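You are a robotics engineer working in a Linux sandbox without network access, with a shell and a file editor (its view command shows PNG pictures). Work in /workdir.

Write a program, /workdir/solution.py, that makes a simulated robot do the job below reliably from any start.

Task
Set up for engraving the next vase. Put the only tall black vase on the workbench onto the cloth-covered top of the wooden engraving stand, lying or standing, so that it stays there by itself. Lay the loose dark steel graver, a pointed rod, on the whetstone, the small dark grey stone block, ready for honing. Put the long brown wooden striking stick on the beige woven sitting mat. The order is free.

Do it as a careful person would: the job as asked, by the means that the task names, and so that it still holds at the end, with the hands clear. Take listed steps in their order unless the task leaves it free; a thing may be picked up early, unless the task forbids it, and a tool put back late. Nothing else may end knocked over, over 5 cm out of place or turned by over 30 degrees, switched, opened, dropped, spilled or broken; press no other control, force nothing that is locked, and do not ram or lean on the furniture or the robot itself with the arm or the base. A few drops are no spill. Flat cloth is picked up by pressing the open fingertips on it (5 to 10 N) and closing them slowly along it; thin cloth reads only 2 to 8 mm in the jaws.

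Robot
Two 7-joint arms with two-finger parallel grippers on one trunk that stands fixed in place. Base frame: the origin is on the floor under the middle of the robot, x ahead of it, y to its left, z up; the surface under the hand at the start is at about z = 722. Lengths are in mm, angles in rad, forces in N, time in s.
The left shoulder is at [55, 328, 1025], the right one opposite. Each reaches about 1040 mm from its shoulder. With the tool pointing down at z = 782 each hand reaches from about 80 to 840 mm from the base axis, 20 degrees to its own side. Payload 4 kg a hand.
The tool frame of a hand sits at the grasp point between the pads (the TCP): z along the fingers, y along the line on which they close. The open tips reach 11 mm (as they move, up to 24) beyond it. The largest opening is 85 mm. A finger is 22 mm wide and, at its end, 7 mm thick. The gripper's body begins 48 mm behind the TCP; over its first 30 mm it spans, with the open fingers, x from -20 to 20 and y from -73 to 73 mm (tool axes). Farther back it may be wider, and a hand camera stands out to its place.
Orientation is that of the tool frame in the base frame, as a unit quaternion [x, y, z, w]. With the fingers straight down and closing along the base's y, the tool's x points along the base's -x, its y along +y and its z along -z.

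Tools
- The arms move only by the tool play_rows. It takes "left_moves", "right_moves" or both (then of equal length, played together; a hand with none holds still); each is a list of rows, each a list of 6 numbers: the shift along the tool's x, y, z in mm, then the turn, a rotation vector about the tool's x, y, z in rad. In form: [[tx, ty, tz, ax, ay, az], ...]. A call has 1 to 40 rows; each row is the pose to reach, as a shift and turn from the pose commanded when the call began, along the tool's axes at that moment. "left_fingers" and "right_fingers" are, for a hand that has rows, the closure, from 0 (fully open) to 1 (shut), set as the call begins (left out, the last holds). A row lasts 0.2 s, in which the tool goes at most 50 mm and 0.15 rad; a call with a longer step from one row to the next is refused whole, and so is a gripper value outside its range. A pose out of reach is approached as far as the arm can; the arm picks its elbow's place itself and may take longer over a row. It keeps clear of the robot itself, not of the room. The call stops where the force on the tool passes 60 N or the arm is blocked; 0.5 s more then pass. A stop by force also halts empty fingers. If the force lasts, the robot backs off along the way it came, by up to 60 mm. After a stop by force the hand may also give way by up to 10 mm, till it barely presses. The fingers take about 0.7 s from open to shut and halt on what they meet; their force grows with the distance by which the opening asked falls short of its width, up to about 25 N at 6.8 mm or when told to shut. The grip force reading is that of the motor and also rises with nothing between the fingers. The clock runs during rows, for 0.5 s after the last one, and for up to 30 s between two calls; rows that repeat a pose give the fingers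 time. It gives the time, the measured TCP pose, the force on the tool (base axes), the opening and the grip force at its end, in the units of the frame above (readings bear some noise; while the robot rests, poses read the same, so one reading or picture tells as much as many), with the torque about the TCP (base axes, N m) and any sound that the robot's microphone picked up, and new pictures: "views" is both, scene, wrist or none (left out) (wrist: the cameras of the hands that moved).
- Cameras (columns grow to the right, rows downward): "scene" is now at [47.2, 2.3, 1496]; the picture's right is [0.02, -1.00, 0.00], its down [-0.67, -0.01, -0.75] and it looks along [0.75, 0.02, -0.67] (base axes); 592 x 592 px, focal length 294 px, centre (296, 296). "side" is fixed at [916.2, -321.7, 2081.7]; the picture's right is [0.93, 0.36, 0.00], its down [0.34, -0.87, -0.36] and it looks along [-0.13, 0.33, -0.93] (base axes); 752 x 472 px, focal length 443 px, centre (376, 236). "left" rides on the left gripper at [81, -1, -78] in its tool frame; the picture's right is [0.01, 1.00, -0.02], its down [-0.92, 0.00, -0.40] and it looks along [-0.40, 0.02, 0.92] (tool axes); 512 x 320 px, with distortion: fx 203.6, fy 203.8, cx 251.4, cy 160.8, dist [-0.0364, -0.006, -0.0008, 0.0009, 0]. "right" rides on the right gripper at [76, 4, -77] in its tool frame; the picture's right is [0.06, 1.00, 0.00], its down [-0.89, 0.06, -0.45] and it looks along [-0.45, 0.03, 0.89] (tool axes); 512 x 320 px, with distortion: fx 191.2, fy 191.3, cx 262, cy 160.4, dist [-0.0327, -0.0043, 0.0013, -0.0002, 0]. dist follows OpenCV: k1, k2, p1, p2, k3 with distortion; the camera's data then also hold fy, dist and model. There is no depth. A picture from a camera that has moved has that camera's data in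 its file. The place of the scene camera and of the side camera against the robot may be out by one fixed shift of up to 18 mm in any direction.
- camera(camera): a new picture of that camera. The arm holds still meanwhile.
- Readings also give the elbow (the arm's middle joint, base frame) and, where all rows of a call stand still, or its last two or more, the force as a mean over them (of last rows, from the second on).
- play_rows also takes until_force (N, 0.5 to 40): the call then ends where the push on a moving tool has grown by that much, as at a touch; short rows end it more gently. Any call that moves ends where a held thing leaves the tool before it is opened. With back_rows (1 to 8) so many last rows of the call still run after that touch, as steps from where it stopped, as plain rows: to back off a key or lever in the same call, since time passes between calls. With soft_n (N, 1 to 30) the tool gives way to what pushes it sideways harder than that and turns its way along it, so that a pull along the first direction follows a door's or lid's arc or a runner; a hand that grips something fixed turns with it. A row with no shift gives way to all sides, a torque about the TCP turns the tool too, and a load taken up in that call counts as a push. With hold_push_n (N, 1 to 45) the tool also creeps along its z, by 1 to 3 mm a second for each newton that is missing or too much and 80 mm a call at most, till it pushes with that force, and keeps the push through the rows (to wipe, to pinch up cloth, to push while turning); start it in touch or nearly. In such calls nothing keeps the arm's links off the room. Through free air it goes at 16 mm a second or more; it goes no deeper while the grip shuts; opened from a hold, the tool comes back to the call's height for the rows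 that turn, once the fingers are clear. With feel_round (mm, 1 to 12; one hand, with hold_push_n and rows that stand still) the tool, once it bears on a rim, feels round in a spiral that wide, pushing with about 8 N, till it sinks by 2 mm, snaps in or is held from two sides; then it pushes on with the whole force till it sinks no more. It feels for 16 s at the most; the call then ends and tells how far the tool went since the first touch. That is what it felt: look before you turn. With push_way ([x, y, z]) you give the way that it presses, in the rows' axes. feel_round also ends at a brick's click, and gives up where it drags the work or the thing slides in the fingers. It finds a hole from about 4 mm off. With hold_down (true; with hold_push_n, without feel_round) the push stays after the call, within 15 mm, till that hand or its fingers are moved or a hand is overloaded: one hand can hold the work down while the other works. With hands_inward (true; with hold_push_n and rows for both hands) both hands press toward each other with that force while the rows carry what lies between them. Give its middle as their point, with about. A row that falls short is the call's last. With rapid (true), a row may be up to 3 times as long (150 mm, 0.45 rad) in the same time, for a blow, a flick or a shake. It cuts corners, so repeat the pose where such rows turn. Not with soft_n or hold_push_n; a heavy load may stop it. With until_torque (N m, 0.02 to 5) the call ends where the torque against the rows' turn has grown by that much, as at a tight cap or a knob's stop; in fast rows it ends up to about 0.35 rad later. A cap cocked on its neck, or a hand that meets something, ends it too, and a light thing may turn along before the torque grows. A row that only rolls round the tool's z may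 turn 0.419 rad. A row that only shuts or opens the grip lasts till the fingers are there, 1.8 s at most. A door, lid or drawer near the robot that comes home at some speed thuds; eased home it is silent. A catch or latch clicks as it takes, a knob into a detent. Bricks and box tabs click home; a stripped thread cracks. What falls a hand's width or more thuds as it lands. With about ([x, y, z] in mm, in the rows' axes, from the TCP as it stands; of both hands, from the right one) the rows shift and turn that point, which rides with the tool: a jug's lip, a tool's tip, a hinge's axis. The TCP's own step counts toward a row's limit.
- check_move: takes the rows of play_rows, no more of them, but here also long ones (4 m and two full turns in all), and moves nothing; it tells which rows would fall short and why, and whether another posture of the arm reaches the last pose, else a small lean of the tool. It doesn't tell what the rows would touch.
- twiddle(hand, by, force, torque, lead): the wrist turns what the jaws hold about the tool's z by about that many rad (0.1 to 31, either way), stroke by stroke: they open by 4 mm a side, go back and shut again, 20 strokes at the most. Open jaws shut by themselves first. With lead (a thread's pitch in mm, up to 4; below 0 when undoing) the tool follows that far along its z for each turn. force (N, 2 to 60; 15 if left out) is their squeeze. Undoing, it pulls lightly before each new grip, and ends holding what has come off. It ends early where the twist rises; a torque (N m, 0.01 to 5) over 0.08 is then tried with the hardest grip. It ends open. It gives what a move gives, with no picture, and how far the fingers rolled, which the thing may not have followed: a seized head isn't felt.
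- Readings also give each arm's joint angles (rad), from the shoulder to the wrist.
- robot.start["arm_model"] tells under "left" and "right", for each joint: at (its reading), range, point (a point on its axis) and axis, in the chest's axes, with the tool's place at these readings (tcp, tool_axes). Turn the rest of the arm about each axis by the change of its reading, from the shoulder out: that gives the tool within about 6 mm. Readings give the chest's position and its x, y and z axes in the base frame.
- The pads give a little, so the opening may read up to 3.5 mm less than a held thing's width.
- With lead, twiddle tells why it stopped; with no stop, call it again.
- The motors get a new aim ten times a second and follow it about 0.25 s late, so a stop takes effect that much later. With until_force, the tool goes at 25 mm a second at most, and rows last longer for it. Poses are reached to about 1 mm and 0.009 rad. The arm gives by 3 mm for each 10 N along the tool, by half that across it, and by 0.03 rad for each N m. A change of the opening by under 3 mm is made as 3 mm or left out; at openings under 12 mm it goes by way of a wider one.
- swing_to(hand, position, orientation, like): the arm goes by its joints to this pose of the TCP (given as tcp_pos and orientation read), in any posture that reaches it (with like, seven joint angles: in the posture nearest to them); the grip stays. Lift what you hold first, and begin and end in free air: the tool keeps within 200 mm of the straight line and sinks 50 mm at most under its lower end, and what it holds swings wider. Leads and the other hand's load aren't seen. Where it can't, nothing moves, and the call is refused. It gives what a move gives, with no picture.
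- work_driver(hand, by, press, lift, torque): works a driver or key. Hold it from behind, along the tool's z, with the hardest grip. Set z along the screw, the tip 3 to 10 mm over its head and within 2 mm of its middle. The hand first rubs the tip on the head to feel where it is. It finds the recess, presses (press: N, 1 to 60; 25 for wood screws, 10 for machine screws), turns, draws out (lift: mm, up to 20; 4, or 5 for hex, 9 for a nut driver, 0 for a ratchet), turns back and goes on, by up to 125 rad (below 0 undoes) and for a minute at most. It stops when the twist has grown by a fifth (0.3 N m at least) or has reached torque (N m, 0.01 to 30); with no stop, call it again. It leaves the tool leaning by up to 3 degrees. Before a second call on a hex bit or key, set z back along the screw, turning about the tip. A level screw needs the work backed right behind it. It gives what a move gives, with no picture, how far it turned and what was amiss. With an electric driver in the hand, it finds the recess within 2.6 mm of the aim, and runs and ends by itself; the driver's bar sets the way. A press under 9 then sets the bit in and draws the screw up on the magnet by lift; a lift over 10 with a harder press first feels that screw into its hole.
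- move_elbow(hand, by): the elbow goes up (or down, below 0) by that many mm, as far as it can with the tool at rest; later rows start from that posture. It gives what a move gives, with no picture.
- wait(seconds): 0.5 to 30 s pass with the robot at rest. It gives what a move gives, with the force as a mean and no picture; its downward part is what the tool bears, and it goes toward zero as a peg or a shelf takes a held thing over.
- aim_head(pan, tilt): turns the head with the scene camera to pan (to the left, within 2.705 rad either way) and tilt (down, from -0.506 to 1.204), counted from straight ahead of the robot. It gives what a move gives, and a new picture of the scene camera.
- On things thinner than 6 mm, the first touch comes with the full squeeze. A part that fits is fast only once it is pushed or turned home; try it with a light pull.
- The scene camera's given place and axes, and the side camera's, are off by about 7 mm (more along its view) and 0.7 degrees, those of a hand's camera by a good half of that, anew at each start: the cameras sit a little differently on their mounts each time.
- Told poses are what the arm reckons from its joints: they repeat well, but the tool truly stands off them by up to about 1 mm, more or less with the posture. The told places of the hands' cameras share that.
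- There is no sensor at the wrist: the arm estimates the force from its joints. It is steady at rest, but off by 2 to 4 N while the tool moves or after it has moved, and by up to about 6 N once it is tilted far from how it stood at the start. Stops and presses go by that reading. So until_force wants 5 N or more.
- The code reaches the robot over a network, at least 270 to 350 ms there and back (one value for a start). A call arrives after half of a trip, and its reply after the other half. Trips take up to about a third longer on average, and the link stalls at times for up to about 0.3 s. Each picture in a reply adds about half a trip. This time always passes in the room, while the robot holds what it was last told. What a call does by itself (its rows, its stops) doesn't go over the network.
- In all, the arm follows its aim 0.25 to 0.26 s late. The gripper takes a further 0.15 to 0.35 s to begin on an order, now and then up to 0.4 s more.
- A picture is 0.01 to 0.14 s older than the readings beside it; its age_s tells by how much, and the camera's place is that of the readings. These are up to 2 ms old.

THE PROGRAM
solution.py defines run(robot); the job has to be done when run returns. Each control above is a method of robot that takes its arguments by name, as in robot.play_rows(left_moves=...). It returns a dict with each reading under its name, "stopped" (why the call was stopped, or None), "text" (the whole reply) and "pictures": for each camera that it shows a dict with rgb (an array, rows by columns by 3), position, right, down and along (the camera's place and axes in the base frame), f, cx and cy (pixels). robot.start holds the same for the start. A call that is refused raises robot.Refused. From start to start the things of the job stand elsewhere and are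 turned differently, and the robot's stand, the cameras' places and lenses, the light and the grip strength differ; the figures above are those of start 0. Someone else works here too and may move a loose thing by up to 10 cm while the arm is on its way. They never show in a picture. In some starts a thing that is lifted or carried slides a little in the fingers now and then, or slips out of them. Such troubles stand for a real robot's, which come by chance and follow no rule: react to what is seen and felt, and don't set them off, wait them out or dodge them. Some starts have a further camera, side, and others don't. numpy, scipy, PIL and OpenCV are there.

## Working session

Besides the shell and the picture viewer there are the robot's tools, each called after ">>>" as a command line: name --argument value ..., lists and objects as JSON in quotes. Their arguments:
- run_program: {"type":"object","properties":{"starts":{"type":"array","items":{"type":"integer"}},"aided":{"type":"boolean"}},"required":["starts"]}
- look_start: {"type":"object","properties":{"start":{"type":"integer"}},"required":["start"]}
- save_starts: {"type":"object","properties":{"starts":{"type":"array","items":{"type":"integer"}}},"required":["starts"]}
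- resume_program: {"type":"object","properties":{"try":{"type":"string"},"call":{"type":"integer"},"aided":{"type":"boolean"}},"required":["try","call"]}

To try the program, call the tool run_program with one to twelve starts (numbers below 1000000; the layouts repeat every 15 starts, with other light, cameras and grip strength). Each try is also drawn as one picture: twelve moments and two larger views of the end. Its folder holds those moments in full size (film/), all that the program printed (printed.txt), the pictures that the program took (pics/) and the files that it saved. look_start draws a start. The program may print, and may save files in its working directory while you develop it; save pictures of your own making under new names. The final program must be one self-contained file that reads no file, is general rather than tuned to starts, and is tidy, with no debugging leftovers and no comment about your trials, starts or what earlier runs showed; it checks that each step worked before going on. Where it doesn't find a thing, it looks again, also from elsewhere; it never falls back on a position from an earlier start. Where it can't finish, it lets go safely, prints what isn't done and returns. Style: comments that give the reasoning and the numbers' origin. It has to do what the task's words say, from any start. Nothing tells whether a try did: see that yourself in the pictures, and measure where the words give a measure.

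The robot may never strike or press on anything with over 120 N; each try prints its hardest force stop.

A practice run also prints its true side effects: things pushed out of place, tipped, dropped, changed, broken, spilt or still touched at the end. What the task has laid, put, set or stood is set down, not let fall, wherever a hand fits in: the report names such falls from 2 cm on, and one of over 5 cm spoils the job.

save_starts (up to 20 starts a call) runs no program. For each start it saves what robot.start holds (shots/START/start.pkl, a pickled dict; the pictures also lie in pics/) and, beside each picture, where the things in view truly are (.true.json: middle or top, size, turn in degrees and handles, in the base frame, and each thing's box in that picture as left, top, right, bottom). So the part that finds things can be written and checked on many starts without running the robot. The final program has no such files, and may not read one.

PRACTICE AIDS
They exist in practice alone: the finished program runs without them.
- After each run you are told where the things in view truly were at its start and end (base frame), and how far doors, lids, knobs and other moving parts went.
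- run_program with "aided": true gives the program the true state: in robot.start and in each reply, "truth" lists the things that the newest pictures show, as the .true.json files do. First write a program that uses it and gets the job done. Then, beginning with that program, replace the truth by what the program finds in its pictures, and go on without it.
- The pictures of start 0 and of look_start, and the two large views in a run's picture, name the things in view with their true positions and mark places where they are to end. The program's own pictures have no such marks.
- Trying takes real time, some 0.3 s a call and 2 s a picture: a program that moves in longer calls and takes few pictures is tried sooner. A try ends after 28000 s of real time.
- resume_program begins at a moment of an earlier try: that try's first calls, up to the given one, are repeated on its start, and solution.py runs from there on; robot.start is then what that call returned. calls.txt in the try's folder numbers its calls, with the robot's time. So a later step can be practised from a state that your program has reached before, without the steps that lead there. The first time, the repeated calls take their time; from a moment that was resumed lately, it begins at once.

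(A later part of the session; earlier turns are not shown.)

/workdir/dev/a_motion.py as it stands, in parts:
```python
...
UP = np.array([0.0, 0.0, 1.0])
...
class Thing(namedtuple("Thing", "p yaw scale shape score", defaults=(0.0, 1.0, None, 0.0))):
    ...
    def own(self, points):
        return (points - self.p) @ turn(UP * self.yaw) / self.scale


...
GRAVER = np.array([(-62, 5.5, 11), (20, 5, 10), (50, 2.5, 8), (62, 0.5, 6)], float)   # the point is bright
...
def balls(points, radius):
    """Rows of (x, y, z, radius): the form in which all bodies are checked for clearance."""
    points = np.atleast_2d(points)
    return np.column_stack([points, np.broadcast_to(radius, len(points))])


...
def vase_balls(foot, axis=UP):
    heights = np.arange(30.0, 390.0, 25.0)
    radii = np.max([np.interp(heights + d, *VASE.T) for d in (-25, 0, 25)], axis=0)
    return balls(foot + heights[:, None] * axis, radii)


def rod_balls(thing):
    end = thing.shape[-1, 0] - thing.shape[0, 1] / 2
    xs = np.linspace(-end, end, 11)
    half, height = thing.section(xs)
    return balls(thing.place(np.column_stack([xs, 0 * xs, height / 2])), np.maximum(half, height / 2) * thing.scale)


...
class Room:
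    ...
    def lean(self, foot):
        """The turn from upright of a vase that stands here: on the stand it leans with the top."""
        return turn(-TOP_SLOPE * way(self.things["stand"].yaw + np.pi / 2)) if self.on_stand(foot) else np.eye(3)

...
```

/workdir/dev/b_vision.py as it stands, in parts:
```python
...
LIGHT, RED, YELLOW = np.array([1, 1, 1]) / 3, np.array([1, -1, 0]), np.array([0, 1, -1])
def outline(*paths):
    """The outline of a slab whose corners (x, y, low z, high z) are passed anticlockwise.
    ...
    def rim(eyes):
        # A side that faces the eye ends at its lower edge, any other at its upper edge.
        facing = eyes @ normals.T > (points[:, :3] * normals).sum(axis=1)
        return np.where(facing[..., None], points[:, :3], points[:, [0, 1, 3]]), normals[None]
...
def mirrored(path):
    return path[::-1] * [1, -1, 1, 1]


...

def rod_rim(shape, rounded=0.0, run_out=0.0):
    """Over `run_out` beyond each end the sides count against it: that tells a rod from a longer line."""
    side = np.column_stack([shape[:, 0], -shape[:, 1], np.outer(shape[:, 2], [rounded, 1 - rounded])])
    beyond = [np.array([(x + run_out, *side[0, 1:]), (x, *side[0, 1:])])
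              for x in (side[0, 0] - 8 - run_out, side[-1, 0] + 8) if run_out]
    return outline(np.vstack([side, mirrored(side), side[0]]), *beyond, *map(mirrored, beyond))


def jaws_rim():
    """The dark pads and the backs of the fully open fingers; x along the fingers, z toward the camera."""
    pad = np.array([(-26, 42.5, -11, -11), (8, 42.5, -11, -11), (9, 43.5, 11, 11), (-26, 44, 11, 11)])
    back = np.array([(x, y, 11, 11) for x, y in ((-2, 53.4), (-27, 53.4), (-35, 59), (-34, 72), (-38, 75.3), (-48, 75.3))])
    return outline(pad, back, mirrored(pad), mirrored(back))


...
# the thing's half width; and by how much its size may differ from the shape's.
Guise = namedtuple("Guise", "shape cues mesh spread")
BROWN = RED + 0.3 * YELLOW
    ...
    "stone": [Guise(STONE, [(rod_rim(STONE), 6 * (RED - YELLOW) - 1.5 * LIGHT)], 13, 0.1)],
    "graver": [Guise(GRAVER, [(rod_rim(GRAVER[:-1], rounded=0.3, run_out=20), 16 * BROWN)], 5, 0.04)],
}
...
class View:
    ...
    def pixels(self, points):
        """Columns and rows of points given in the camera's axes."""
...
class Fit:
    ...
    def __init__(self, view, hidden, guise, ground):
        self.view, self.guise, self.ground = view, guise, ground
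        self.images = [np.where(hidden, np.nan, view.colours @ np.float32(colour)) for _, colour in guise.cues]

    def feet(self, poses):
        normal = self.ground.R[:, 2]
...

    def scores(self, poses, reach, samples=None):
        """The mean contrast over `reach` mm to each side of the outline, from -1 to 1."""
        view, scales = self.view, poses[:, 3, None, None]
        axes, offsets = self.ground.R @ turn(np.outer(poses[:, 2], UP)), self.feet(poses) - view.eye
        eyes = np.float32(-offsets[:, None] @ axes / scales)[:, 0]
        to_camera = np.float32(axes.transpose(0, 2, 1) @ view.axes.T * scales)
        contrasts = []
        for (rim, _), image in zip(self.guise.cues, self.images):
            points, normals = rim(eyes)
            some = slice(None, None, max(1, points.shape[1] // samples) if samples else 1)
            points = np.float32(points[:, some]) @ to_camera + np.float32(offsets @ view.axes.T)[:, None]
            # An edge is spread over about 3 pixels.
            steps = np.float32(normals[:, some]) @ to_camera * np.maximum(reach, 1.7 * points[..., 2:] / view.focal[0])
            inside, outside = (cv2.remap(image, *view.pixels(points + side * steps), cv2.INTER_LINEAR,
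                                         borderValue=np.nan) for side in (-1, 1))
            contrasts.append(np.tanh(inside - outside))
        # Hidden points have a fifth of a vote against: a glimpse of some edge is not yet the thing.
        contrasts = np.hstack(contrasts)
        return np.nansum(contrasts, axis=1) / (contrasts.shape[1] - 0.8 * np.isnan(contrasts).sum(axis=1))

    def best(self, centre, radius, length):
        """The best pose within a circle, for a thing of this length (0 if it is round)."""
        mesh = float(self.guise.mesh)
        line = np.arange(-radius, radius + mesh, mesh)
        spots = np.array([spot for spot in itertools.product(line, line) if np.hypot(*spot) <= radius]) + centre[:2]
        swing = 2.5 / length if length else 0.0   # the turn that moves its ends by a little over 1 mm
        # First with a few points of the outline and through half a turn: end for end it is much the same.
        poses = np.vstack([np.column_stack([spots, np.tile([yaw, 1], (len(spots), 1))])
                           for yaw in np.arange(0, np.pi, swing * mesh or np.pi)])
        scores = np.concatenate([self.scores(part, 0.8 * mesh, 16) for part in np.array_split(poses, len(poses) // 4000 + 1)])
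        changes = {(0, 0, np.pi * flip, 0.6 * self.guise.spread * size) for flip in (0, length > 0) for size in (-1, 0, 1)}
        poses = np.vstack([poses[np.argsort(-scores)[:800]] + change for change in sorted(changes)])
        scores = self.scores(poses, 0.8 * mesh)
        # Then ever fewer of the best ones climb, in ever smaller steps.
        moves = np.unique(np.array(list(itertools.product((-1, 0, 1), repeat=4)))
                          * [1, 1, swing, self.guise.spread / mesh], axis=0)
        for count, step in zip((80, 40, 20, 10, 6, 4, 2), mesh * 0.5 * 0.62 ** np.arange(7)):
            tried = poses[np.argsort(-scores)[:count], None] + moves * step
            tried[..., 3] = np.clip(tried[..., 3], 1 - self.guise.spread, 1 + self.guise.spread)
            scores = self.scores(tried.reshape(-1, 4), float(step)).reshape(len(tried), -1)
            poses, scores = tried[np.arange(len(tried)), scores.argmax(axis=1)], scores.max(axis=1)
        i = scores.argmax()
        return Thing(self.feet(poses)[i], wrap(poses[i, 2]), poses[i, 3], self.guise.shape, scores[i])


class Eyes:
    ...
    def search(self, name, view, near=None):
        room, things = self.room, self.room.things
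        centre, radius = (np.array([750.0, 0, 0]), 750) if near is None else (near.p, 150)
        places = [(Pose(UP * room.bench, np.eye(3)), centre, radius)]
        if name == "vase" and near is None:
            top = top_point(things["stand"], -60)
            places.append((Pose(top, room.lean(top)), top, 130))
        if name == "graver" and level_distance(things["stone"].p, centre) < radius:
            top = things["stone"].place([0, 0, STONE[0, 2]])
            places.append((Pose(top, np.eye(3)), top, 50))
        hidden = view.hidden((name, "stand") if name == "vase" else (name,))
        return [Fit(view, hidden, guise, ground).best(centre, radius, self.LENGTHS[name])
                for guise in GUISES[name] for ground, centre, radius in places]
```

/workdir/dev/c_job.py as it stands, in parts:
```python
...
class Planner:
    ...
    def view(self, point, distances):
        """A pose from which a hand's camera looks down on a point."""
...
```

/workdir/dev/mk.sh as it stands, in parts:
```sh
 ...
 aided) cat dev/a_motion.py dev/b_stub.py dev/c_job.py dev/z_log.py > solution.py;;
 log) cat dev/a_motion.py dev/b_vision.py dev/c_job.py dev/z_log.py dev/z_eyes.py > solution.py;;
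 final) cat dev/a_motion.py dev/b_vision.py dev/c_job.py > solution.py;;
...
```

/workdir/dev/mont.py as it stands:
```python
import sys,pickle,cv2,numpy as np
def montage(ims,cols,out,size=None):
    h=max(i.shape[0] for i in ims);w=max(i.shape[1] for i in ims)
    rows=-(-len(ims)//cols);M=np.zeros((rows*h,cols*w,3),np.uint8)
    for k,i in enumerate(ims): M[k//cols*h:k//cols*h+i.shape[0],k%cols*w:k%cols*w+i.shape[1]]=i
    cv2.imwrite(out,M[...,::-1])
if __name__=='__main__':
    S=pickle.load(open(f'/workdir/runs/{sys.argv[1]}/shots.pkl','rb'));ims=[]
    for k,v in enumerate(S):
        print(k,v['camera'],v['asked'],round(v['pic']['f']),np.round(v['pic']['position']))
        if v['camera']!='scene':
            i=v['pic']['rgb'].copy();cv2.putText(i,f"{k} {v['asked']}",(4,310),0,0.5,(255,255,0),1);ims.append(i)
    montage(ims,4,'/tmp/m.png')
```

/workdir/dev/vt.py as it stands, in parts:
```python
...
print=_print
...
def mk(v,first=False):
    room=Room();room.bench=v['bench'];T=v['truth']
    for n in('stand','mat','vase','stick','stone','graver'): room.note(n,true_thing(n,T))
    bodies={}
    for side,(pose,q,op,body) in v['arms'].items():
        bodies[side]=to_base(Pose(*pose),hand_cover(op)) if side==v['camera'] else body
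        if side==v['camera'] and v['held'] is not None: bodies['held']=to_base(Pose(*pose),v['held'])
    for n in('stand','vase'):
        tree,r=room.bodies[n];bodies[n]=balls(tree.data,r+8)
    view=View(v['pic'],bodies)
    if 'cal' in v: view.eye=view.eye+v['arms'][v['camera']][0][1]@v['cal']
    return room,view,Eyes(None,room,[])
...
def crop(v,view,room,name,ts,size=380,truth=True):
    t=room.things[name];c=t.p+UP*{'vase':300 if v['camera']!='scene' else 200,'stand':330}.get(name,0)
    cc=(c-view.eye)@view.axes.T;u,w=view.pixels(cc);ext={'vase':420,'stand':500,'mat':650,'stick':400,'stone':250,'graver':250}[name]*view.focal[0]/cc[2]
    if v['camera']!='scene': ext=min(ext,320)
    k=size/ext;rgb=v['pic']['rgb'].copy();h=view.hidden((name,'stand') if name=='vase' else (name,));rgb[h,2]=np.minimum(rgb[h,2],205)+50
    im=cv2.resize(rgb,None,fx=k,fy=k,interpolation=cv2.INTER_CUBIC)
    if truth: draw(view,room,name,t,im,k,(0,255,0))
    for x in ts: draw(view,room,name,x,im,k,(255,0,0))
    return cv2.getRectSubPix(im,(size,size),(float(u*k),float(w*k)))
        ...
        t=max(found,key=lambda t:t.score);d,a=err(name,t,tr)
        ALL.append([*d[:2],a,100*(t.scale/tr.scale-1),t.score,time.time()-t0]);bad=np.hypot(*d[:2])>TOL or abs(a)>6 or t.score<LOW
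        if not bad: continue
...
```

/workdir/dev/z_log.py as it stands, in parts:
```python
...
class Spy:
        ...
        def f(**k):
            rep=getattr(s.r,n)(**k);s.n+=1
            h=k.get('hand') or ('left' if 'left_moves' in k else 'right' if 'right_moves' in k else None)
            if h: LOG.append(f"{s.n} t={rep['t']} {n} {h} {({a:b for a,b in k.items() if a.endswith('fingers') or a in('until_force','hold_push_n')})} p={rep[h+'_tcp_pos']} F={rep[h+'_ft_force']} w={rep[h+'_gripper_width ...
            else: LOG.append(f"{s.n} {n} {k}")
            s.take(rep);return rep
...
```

```bash
cd /workdir && for a in "mat head 3" "stand head 2" "stone head" "stick head" "graver head"; do timeout 500 python3 dev/vt.py $a; done
```

```text
mat head 27 dx dy yaw scale% score time
[[-10.14 -22.54  -0.68  -0.53   0.76   0.14]
 [ -7.02 -13.6   -0.44   0.53   0.77   0.14]
 [  4.51  -0.22   0.07   1.32   0.8    0.14]
 [ 21.28  10.18   0.42   3.3    0.83   0.15]
 [ 25.81  27.71   0.66   3.81   0.84   0.18]]
stand head 18 dx dy yaw scale% score time
[[-28.03 -16.33  -1.49   0.     0.65   0.26]
 [-10.41 -11.35  -1.04   0.     0.73   0.26]
 [  6.05   3.1   -0.3    0.     0.84   0.27]
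 [ 23.29  16.34   0.15   0.     0.88   0.28]
 [ 34.64  31.69   0.2    0.     0.89   0.28]]
start27 1 d [1139. -574.   -2.] yaw -51 sc 1.10/0.94 [0.89] 0.2s
start35 20 d [23. -3. -2.] yaw -6 sc 0.90/0.95 [0.85] 0.2s
stone head 50 dx dy yaw scale% score time
[[ -22.17 -573.51  -50.57   -5.05    0.81    0.22]
 [ -14.9    -9.85   -2.65   -4.45    0.83    0.23]
 [  -2.57    0.34   -0.99   -2.92    0.88    0.24]
 [  20.67   12.77    1.72    0.31    0.93    0.25]
 [1139.49   27.44    3.11   17.33    0.95    0.28]]
stick head 63 dx dy yaw scale% score time
[[-19.75 -35.37  -1.46 -10.06   0.78   1.34]
 [-10.42 -24.9   -0.88  -6.57   0.85   1.37]
 [  1.7   -2.4    0.5   -4.1    0.88   1.41]
 [ 13.71  22.26   1.09  -1.96   0.92   1.44]
 [ 34.38  27.56   1.7    1.91   0.93   1.5 ]]
start15 22 d [118. 226.  -0.] yaw -55 sc 1.04/1.00 [0.67 0.44] 4.8s
start15 28 d [-402.  362.  -16.] yaw -40 sc 1.04/1.00 [0.67 0.54] 4.9s
start16 26 d [ 93. 357.  -1.] yaw -81 sc 1.04/1.00 [0.68 0.41] 4.8s
start16 32 d [512. 170. -17.] yaw -165 sc 1.04/1.00 [0.7  0.42] 4.9s
start17 22 d [ 103. -342.   -0.] yaw 173 sc 1.04/1.00 [0.68 0.52] 4.9s
start17 28 d [ 480. -196.  -17.] yaw 180 sc 1.04/1.00 [0.68 0.55] 5.1s
start18 34 d [-412.  611.   -1.] yaw -2 sc 0.97/1.00 [0.62 0.31] 5.0s
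start18 40 d [-494.   58.  -17.] yaw 12 sc 0.97/1.00 [0.61 0.41] 5.0s
start19 22 d [ 20. 258.  -1.] yaw 131 sc 1.04/1.00 [0.66 0.44] 4.9s
start19 28 d [ 71. 478. -17.] yaw -98 sc 1.04/1.00 [0.67 0.47] 5.0s
start20 41 d [-567.  937.   -1.] yaw -91 sc 0.97/1.00 [0.76 0.37] 5.2s
start20 47 d [-583.  784.  -16.] yaw -96 sc 1.04/1.00 [0.75 0.41] 5.6s
start21 22 d [-111. -328.   -1.] yaw -82 sc 0.96/1.00 [0.66 0.54] 4.8s
start21 28 d [347. 145. -17.] yaw 12 sc 1.01/1.00 [0.69 0.55] 4.7s
start22 34 d [-291.  518.   -2.] yaw -13 sc 0.98/1.00 [0.67 0.41] 4.9s
start22 40 d [-311. -214.  -20.] yaw 34 sc 0.96/1.00 [0.67 0.57] 4.7s
start14 28 d [-208.  154.    2.] yaw -170 sc 1.01/1.00 [0.58 0.32] 4.8s
start14 34 d [-399.  200.  -12.] yaw 145 sc 1.02/1.00 [0.58 0.39] 4.7s
start24 22 d [-499.   38.   -1.] yaw 27 sc 1.01/1.00 [0.67 0.34] 4.7s
start24 28 d [-559.   36.  -17.] yaw -9 sc 1.03/1.00 [0.65 0.36] 5.0s
start25 22 d [-258. -214.   -0.] yaw 102 sc 0.96/1.00 [0.66 0.28] 5.1s
start25 28 d [382. -98. -16.] yaw 165 sc 1.02/1.00 [0.65 0.49] 5.0s
start26 22 d [239. -39.  -1.] yaw 70 sc 1.04/1.00 [0.69 0.53] 4.8s
start26 28 d [389. -27. -17.] yaw -14 sc 1.03/1.00 [0.68 0.6 ] 4.9s
start28 19 d [  21. -265.   -1.] yaw -23 sc 1.04/1.00 [0.62 0.36] 4.9s
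start28 25 d [105. 393. -15.] yaw 63 sc 1.04/1.00 [0.63 0.38] 5.0s
start33 19 d [-310.   62.   -1.] yaw -136 sc 0.96/1.00 [0.63 0.31] 5.1s
start33 25 d [-250. -448.  -17.] yaw -122 sc 1.04/1.00 [0.63 0.41] 4.9s
start35 14 d [-255.  157.   -1.] yaw 174 sc 1.04/1.00 [0.68 0.38] 4.9s
start35 20 d [-369.  -53.  -16.] yaw 169 sc 1.04/1.00 [0.65 0.37] 4.9s
start37 19 d [-227.  156.   -1.] yaw -142 sc 1.04/1.00 [0.63 0.33] 4.7s
start37 25 d [   8. -405.  -19.] yaw -94 sc 1.04/1.00 [0.63 0.58] 5.0s
graver head 32 dx dy yaw scale% score time
[[-582.86 -448.09 -170.01   -4.      0.58    4.68]
 [-498.63 -321.55 -134.47   -3.79    0.62    4.73]
 [-217.36  103.22  -11.18    3.73    0.66    4.92]
 [ 378.16  514.45  168.73    4.      0.69    5.06]
 [ 511.63  936.71  179.61    4.      0.76    5.56]]
```

```bash
cd /workdir && for a in  "stone wrist" "graver wrist" "stand wrist" "stick wrist"; do timeout 500 python3 dev/vt.py $a; cp /tmp/m.png "/tmp/m_${a% *}.png"; done
```

```text
stone wrist 32 dx dy yaw scale% score time
[[-5.27 -3.85 -1.69 -1.82  0.67  0.05]
 [-2.22 -0.87 -0.96 -0.86  0.69  0.05]
 [-1.08  0.65 -0.19  1.15  0.76  0.06]
 [ 0.77  2.27  1.2   2.53  0.85  0.07]
 [ 3.55  3.15  1.46  3.42  0.87  0.09]]
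start15 27 d [-9.  1.  3.] yaw -2 sc 1.04/1.00 [0.59 0.6 ] 0.4s
start16 31 d [-117.   34.  -17.] yaw -78 sc 1.04/1.00 [0.62 0.59] 0.4s
start17 27 d [-17.   1. -17.] yaw -1 sc 1.00/1.00 [0.54 0.54] 0.3s
start19 27 d [-56. -70. -17.] yaw -18 sc 0.96/1.00 [0.67 0.57] 0.4s
start20 46 d [-17.   0.   3.] yaw -178 sc 0.99/1.00 [0.61 0.61] 0.4s
start21 27 d [-144.  -30.  -17.] yaw 109 sc 0.96/1.00 [0.66 0.56] 0.3s
start24 27 d [-16.  -0. -17.] yaw 3 sc 1.01/1.00 [0.62 0.61] 0.3s
start26 27 d [-149.  -14.  -17.] yaw 81 sc 1.02/1.00 [0.64 0.6 ] 0.3s
start28 24 d [-60. -85. -15.] yaw -22 sc 1.00/1.00 [0.66 0.45] 0.4s
start33 24 d [-12.   0. -17.] yaw 1 sc 1.04/1.00 [0.61 0.6 ] 0.4s
start35 19 d [-14.   2. -16.] yaw -0 sc 1.03/1.00 [0.56 0.53] 0.4s
graver wrist 48 dx dy yaw scale% score time
[[-149.14  -84.86 -178.01   -4.      0.54    0.26]
 [ -28.85   -0.98   -1.2    -0.35    0.56    0.27]
 [  -1.9     0.2     0.17    2.1     0.6     0.28]
 [  -0.59    1.16    0.97    3.87    0.63    0.37]
 [   0.6    34.2   108.69    4.      0.72    0.39]]
start15 2 d [ 1.  8. -0.] yaw -1 sc 1.00/1.00 [0.58] 0.1s
start16 2 d [ 0. 10. -1.] yaw -0 sc 1.00/1.00 [0.64] 0.1s
start17 2 d [ 4.  9. -0.] yaw -1 sc 1.00/1.00 [0.66] 0.0s
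start18 2 d [14.  6. -1.] yaw -1 sc 1.00/1.00 [0.54] 0.0s
start19 2 d [11.  6. -1.] yaw -0 sc 1.00/1.00 [0.62] 0.0s
start20 2 d [ 8.  6. -1.] yaw 0 sc 1.00/1.00 [0.59] 0.0s
start21 2 d [-3. 11. -1.] yaw -0 sc 1.00/1.00 [0.44] 0.0s
start24 2 d [11.  6. -1.] yaw 1 sc 1.00/1.00 [0.61] 0.0s
start25 2 d [ 6.  6. -1.] yaw -1 sc 1.00/1.00 [0.64] 0.0s
start26 2 d [ 5.  7. -1.] yaw -1 sc 1.00/1.00 [0.65] 0.0s
start27 2 d [ 8.  5. -1.] yaw 0 sc 1.00/1.00 [0.6] 0.0s
start28 2 d [ 3.  8. -1.] yaw -1 sc 1.00/1.00 [0.7] 0.0s
start35 2 d [ 2. 10. -1.] yaw 1 sc 1.00/1.00 [0.57] 0.0s
stand wrist 18 dx dy yaw scale% score time
[[-5.45  3.23 -1.46  0.    0.44  0.05]
 [-0.69  4.48 -1.11  0.    0.54  0.05]
 [ 3.73  6.14 -0.65  0.    0.62  0.05]
 [10.96  9.69  0.38  0.    0.68  0.05]
 [13.65 10.77  0.78  0.    0.7   0.07]]
start14 18 d [-10.  -7.  10.] yaw 0 sc 0.99/1.04 [0.85 0.85] 0.2s
start14 19 d [17. -5. 10.] yaw 1 sc 0.92/1.04 [0.81 0.82] 0.2s
start14 20 d [13. -3. 10.] yaw 1 sc 0.94/1.04 [0.78 0.82] 0.2s
start14 23 d [14.  2. 10.] yaw 1 sc 1.02/1.04 [0.71 0.89] 0.2s
start14 26 d [16.  1. 10.] yaw 0 sc 1.01/1.04 [0.67 0.85] 0.2s
start27 12 d [-14.   0.  -1.] yaw 0 sc 0.99/1.07 [0.71 0.7 ] 0.2s
start27 14 d [12. -0. -1.] yaw 2 sc 0.97/1.07 [0.87 0.87] 0.2s
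stick wrist 132 dx dy yaw scale% score time
[[-14.13  -7.06  -0.77 -11.19   0.71   0.21]
 [ -2.7   -2.9   -0.43  -2.91   0.77   0.21]
 [  0.93  -0.18   0.22  -0.83   0.85   0.22]
 [  4.26   1.21   0.61   1.44   0.9    0.24]
 [ 17.48   6.13   1.84   3.25   0.94   0.27]]
```

```bash
cd /workdir && sed -i "s/    t=room.things\[name\];c=t.p+UP/    t=room.things[name];c=(ts[0] if ts else t).p+UP/" dev/vt.py && timeout 500 python3 dev/vt.py graver head 2 >/dev/null; python3 -c "
import cv2,numpy as np
a=cv2.imread('/tmp/m.png');b=cv2.imread('/tmp/m_graver.png');cv2.imwrite('/tmp/m.png',cv2.resize(np.vstack([a[:1140],b[:760]]),None,fx=.8,fy=.8,interpolation=cv2.INTER_AREA))"
```

```text
(no output)
```

View /tmp/m.png

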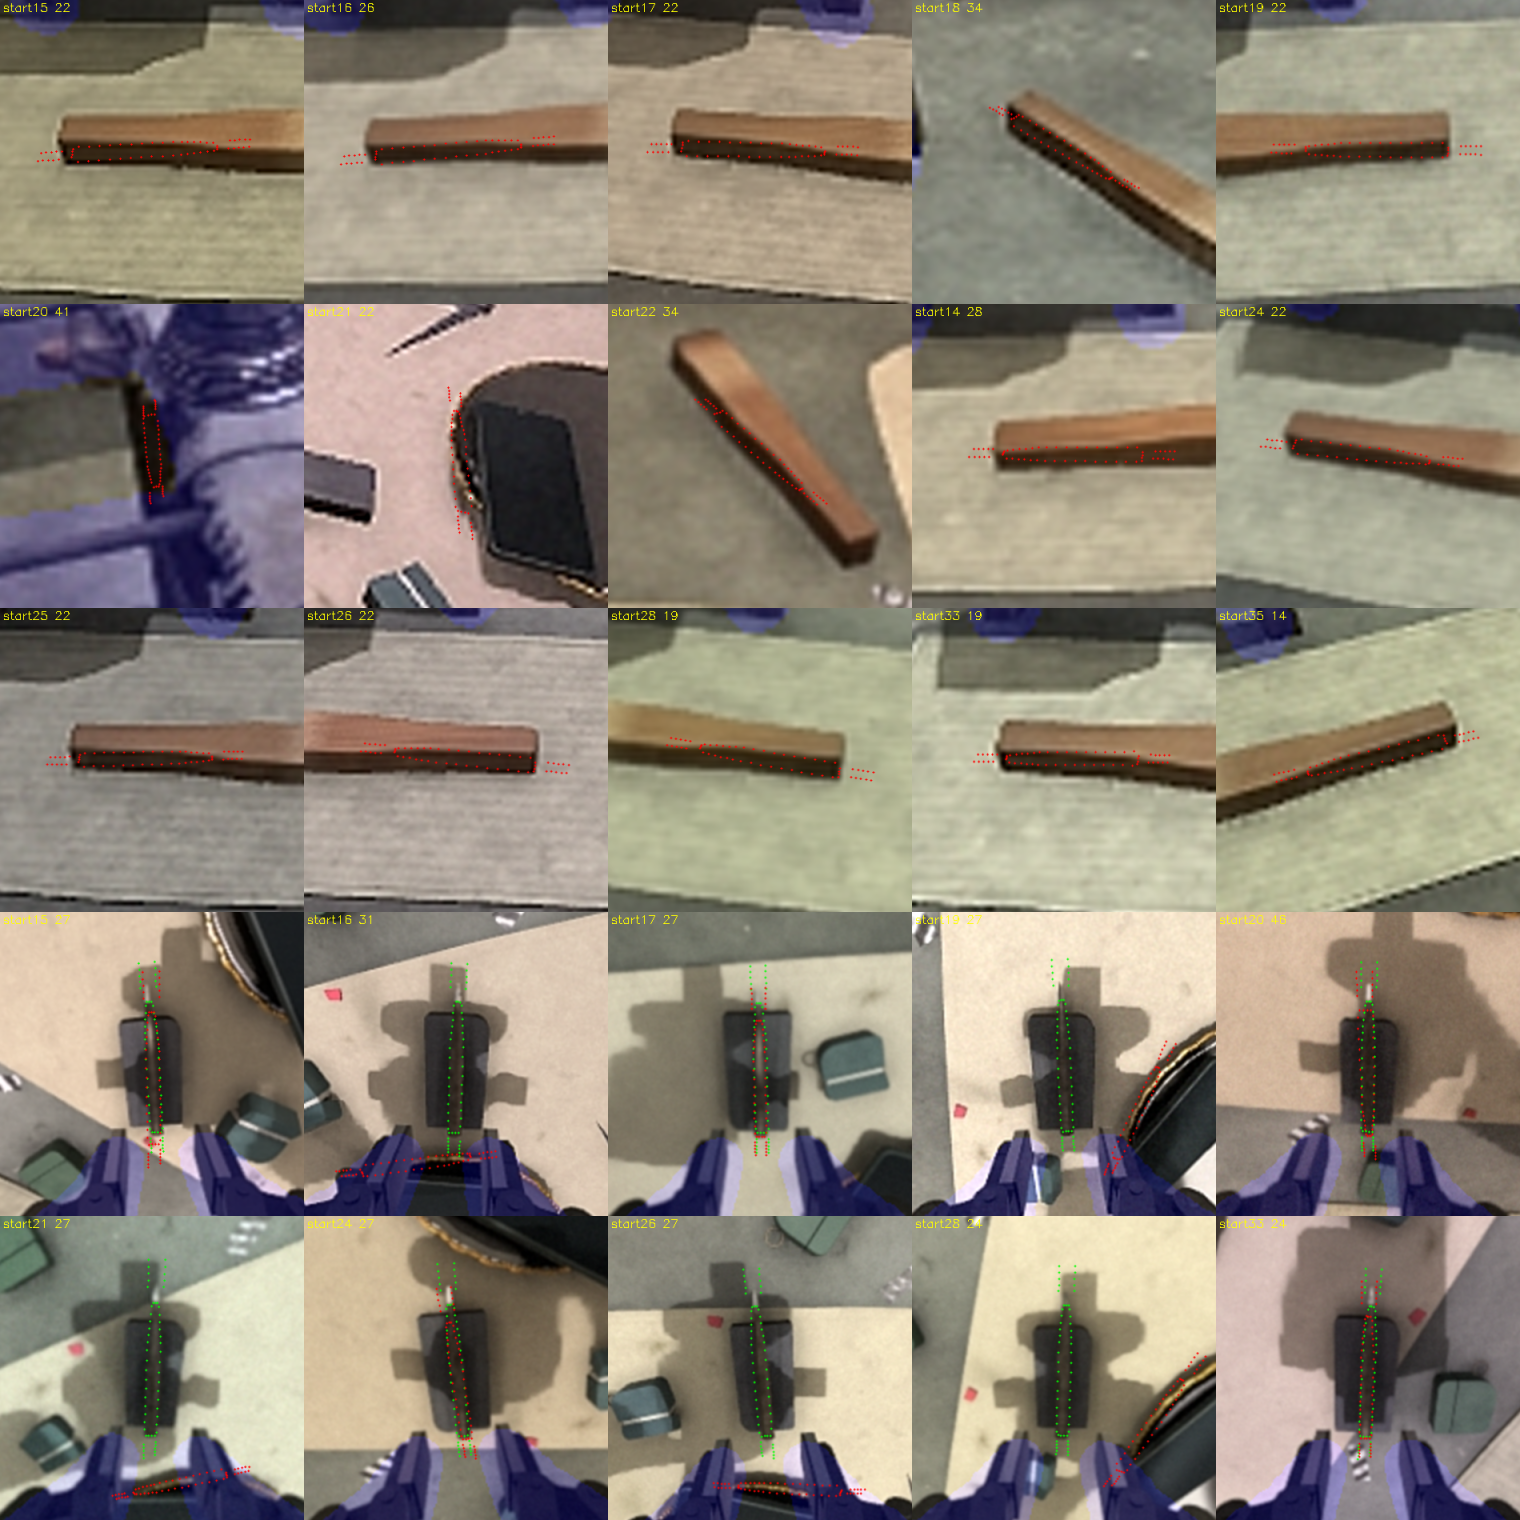

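```bash
cd /workdir && python3 - <<'E'
p='dev/b_vision.py';s=open(p).read()
old=s[s.index("def rod_rim"):s.index("def jaws_rim")]
s=s.replace(old,'''def rod_rim(shape, rounded=0.0):
    side = np.column_stack([shape[:, 0], -shape[:, 1], np.outer(shape[:, 2], [rounded, 1 - rounded])])
    return outline(np.vstack([side, mirrored(side), side[0]]))


''')
s=s.replace('''Guise = namedtuple("Guise", "shape cues mesh spread")''','''Guise = namedtuple("Guise", "shape cues mesh spread spine", defaults=(None,))''')
s=s.replace("[(rod_rim(GRAVER[:-1], rounded=0.3, run_out=20), 16 * BROWN)], 5, 0.04)]","[(rod_rim(GRAVER[:-1], rounded=0.3), 18 * BROWN - LIGHT)], 5, 0.04,\n                     outline(np.array([(-75, 0, 5, 5), (65, 0, 5, 5)])))]")
old=s[s.index("        contrasts = []\n"):s.index("    def best(")]
s=s.replace(old,'''        origins = np.float32(offsets @ view.axes.T)[:, None]

        def changes(rim, image, reach):
            points, normals = rim(eyes)
            some = slice(None, None, max(1, points.shape[1] // samples))
            points = np.float32(points[:, some]) @ to_camera + origins
            # An edge is spread over about 3 pixels.
            steps = np.float32(normals[:, some]) @ to_camera * np.maximum(reach, 1.7 * points[..., 2:] / view.focal[0])
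            inside, outside = (cv2.remap(image, *view.pixels(points + side * steps), cv2.INTER_LINEAR,
                                         borderValue=np.nan) for side in (-1, 1))
            return inside - outside

        votes = np.tanh(np.hstack([changes(rim, image, reach) for (rim, _), image in zip(self.guise.cues, self.images)]))
        # A hidden point has a fifth of a vote against: a glimpse of some edge is not yet the thing.
        scores = np.nansum(votes, axis=1) / (votes.shape[1] - 0.8 * np.isnan(votes).sum(axis=1))
        if self.guise.spine and samples > 20:
            scores -= 0.6 * np.nan_to_num(np.tanh(changes(self.guise.spine, self.light, 17) ** 2)).mean(axis=1)
        return scores

''')
s=s.replace("reach, samples=None)","reach, samples=200)")
s=s.replace("for _, colour in guise.cues]\n","for _, colour in guise.cues]\n        self.light = np.where(hidden, np.nan, view.colours @ np.float32(LIGHT))\n")
s=s.replace("0.8 * mesh, 16)","0.8 * mesh, 12)")
s=s.replace("(np.array([750.0, 0, 0]), 750) if near is None else","(np.array([750.0, 0, 0]), 750) if name == 'mat' and near is None else (things['mat'].p, 700) if near is None else")
open(p,'w').write(s)
p='dev/vt.py';s=open(p).read()
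s=s.replace("for n in('stand','vase'):\n        tree,r=room.bodies[n];bodies[n]=balls(tree.data,r+8)","for n in('stand','vase','stick'):\n        tree,r=room.bodies[n];bodies[n]=balls(tree.data,r+(25 if v['camera']=='scene' else 8))")
s=s.replace("        ALL.append([*d[:2],a,100*(t.scale/tr.scale-1),t.score,time.time()-t0]);bad=","""        t1=time.time()-t0;fs=0
        if name in('stick','stone','graver','vase'):
            b=vase_balls(t.p,room.lean(t.p)@UP) if name=='vase' else rod_balls(t);view.bodies['true']=b+[0,0,0,10];f=max(E.search(name,view,None if kind=='head' else tr),key=lambda t:t.score);fs=f.score;del view.bodies['true']
            if fs>t.score-float(os.environ.get('GAP',.15)): print('  close false',r,k,'%.2f %.2f'%(t.score,fs),room.things['mat'].own(f.p).round());ims.append(crop(v,view,room,name,[f]))
        ALL.append([*d[:2],a,100*(t.scale/tr.scale-1),t.score,fs,t1]);bad=""").replace("score time","score false time")
s=s.replace("(name,'stand') if name=='vase' else (name,)","(name,'stand','stick') if name in('vase','stand') else (name,)")
open(p,'w').write(s)
p='dev/b_vision.py';s=open(p).read()
s=s.replace('(name, "stand") if name == "vase" else (name,)','(name, "stand", "stick") if name in ("vase", "stand") else (name,)')
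open(p,'w').write(s)
E
(timeout 550 python3 dev/vt.py graver head 2; cp /tmp/m.png /tmp/m_gh.png) > /tmp/o1 & 
for a in  "stone wrist" "graver wrist" "stone head" "stick head 3" "stick wrist 3" "vase head 2"; do timeout 500 python3 dev/vt.py $a; done; wait; cat /tmp/o1
```

```text
stone wrist 32 dx dy yaw scale% score false time
[[-5.27 -3.85 -1.69 -1.82  0.67  0.23  0.05]
 [-2.22 -0.87 -0.96 -0.86  0.69  0.32  0.05]
 [-1.08  0.65 -0.19  1.15  0.76  0.42  0.11]
 [ 0.77  2.27  1.2   2.53  0.85  0.49  0.12]
 [ 3.55  3.15  1.46  3.42  0.87  0.53  0.13]]
  close false 010_start19 27 0.78 0.67 [ -31. -601.   -1.]
  close false 010_start20 46 0.83 0.70 [  97. -603.   -1.]
  close false 010_start21 27 0.80 0.80 [  37. -588.   -1.]
start21 27 d [-11.   0.   2.] yaw -179 sc 1.01/1.00 [0.79 0.8 ] 0.6s
  close false 011_start26 27 0.82 0.74 [  32. -596.   -1.]
  close false 011_start28 24 0.75 0.72 [ -34. -578.   -0.]
  close false 011_start35 19 0.82 0.70 [  89. -598.   -1.]
graver wrist 48 dx dy yaw scale% score false time
[[ -11.25   -1.52 -178.87   -3.42    0.72    0.27    0.2 ]
 [  -2.96   -0.91   -0.33   -0.      0.8     0.36    0.21]
 [  -1.34    0.16    0.32    1.66    0.85    0.53    0.28]
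 [  -0.35    1.02    1.05    3.37    0.93    0.7     0.44]
 [   1.54    2.19    1.47    4.      0.94    0.8     0.5 ]]
stone head 50 dx dy yaw scale% score false time
[[-22.11 -20.18  -5.89  -5.05   0.79   0.54   0.2 ]
 [-14.25  -9.58  -2.53  -4.36   0.83   0.55   0.21]
 [ -3.33   0.57  -0.98  -2.92   0.88   0.61   0.24]
 [ 20.91  12.59   1.63  -0.04   0.93   0.67   0.28]
 [ 22.79  27.48   2.7    3.15   0.95   0.68   0.35]]
stick head 21 dx dy yaw scale% score false time
[[-11.6  -35.06  -1.3  -14.65   0.78   0.3    1.22]
 [ -8.84 -24.93  -0.53  -5.96   0.84   0.32   1.25]
 [ -0.93  -3.08   0.53  -3.77   0.89   0.38   1.65]
 [ 13.98  15.71   1.12  -1.82   0.91   0.45   2.17]
 [ 34.64  26.3    1.77   1.7    0.93   0.53   2.43]]
start14 18 d [-10.  -7.  10.] yaw 0 sc 0.98/1.04 [0.84 0.85] 0.4s
start27 14 d [12. -0. -1.] yaw 2 sc 0.97/1.07 [0.87 0.87] 0.4s
stick wrist 44 dx dy yaw scale% score false time
[[-9.96 -6.79 -0.97 -8.81  0.75  0.06  0.21]
 [-3.17 -4.27 -0.32 -3.52  0.84  0.08  0.22]
 [ 0.11 -0.36  0.28 -1.4   0.88  0.13  0.24]
 [ 3.73  1.6   0.67 -0.01  0.92  0.21  0.39]
 [11.58  6.13  1.84  0.59  0.94  0.26  0.49]]
start15 13 d [89. 35.  8.] yaw 0 sc 1.00/1.00 [0.39 0.82] 0.2s
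start20 20 d [56. 13.  6.] yaw 0 sc 1.00/1.00 [0.36 0.81] 0.2s
start23 13 d [35. 31.  3.] yaw 0 sc 1.00/1.00 [0.34 0.8 ] 0.2s
vase head 45 dx dy yaw scale% score false time
[[-18.81 -24.64   0.     0.     0.8    0.28   0.1 ]
 [ -5.29 -19.1    0.     0.     0.82   0.32   0.11]
 [  8.82  -2.26   0.     0.     0.86   0.38   0.12]
 [ 34.33  11.43   0.     0.     0.89   0.45   0.13]
 [ 88.96  34.65   0.     0.     0.91   0.46   0.14]]
start15 22 d [-10.   0.  -0.] yaw 180 sc 1.04/1.00 [0.87 0.54] 7.6s
  close false 010_start16 26 0.83 0.74 [  54. -491.   -1.]
start16 26 d [-9.  1. -1.] yaw 180 sc 0.96/1.00 [0.83 0.69] 8.9s
  close false 010_start17 22 0.94 0.90 [-389. -571.   -0.]
start17 22 d [-262.  139.   -0.] yaw -11 sc 1.00/1.00 [0.94 0.65] 7.8s
  close false 010_start18 34 0.85 0.71 [  72. -409.   -1.]
start18 34 d [-23.  26.  -1.] yaw -179 sc 0.98/1.00 [0.85 0.69] 7.7s
  close false 010_start19 22 0.82 0.69 [ -71. -664.   -1.]
start19 22 d [-19.  -4.  -1.] yaw 180 sc 0.97/1.00 [0.82 0.55] 7.5s
start22 34 d [-19.  -3.  -2.] yaw -179 sc 1.00/1.00 [0.83 0.48] 8.3s
start14 28 d [-13.  19.   2.] yaw 180 sc 0.97/1.00 [0.84 0.42] 13.4s
  close false 011_start24 22 0.88 0.84 [ -74. -690.   -1.]
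  close false 011_start25 22 0.77 0.68 [ -57. -672.   -0.]
  close false 011_start33 19 0.82 0.72 [  52. -398.   -1.]
  close false 011_start37 19 0.78 0.73 [ -56. -653.   -1.]
start37 19 d [-4. -3. -1.] yaw -178 sc 1.00/1.00 [0.78 0.42] 13.0s
graver head 16 dx dy yaw scale% score false time
[[-261.76   -5.02 -179.24   -4.      0.77    0.59    3.56]
 [ -21.03   -4.16 -178.27   -3.97    0.8     0.62    3.65]
 [ -10.02    0.35   -0.08   -1.8     0.84    0.72    3.98]
 [   4.68   23.97  179.89    0.85    0.93    0.79    6.4 ]
 [  14.23  138.98  179.98    3.82    0.97    0.9     7.04]]
```

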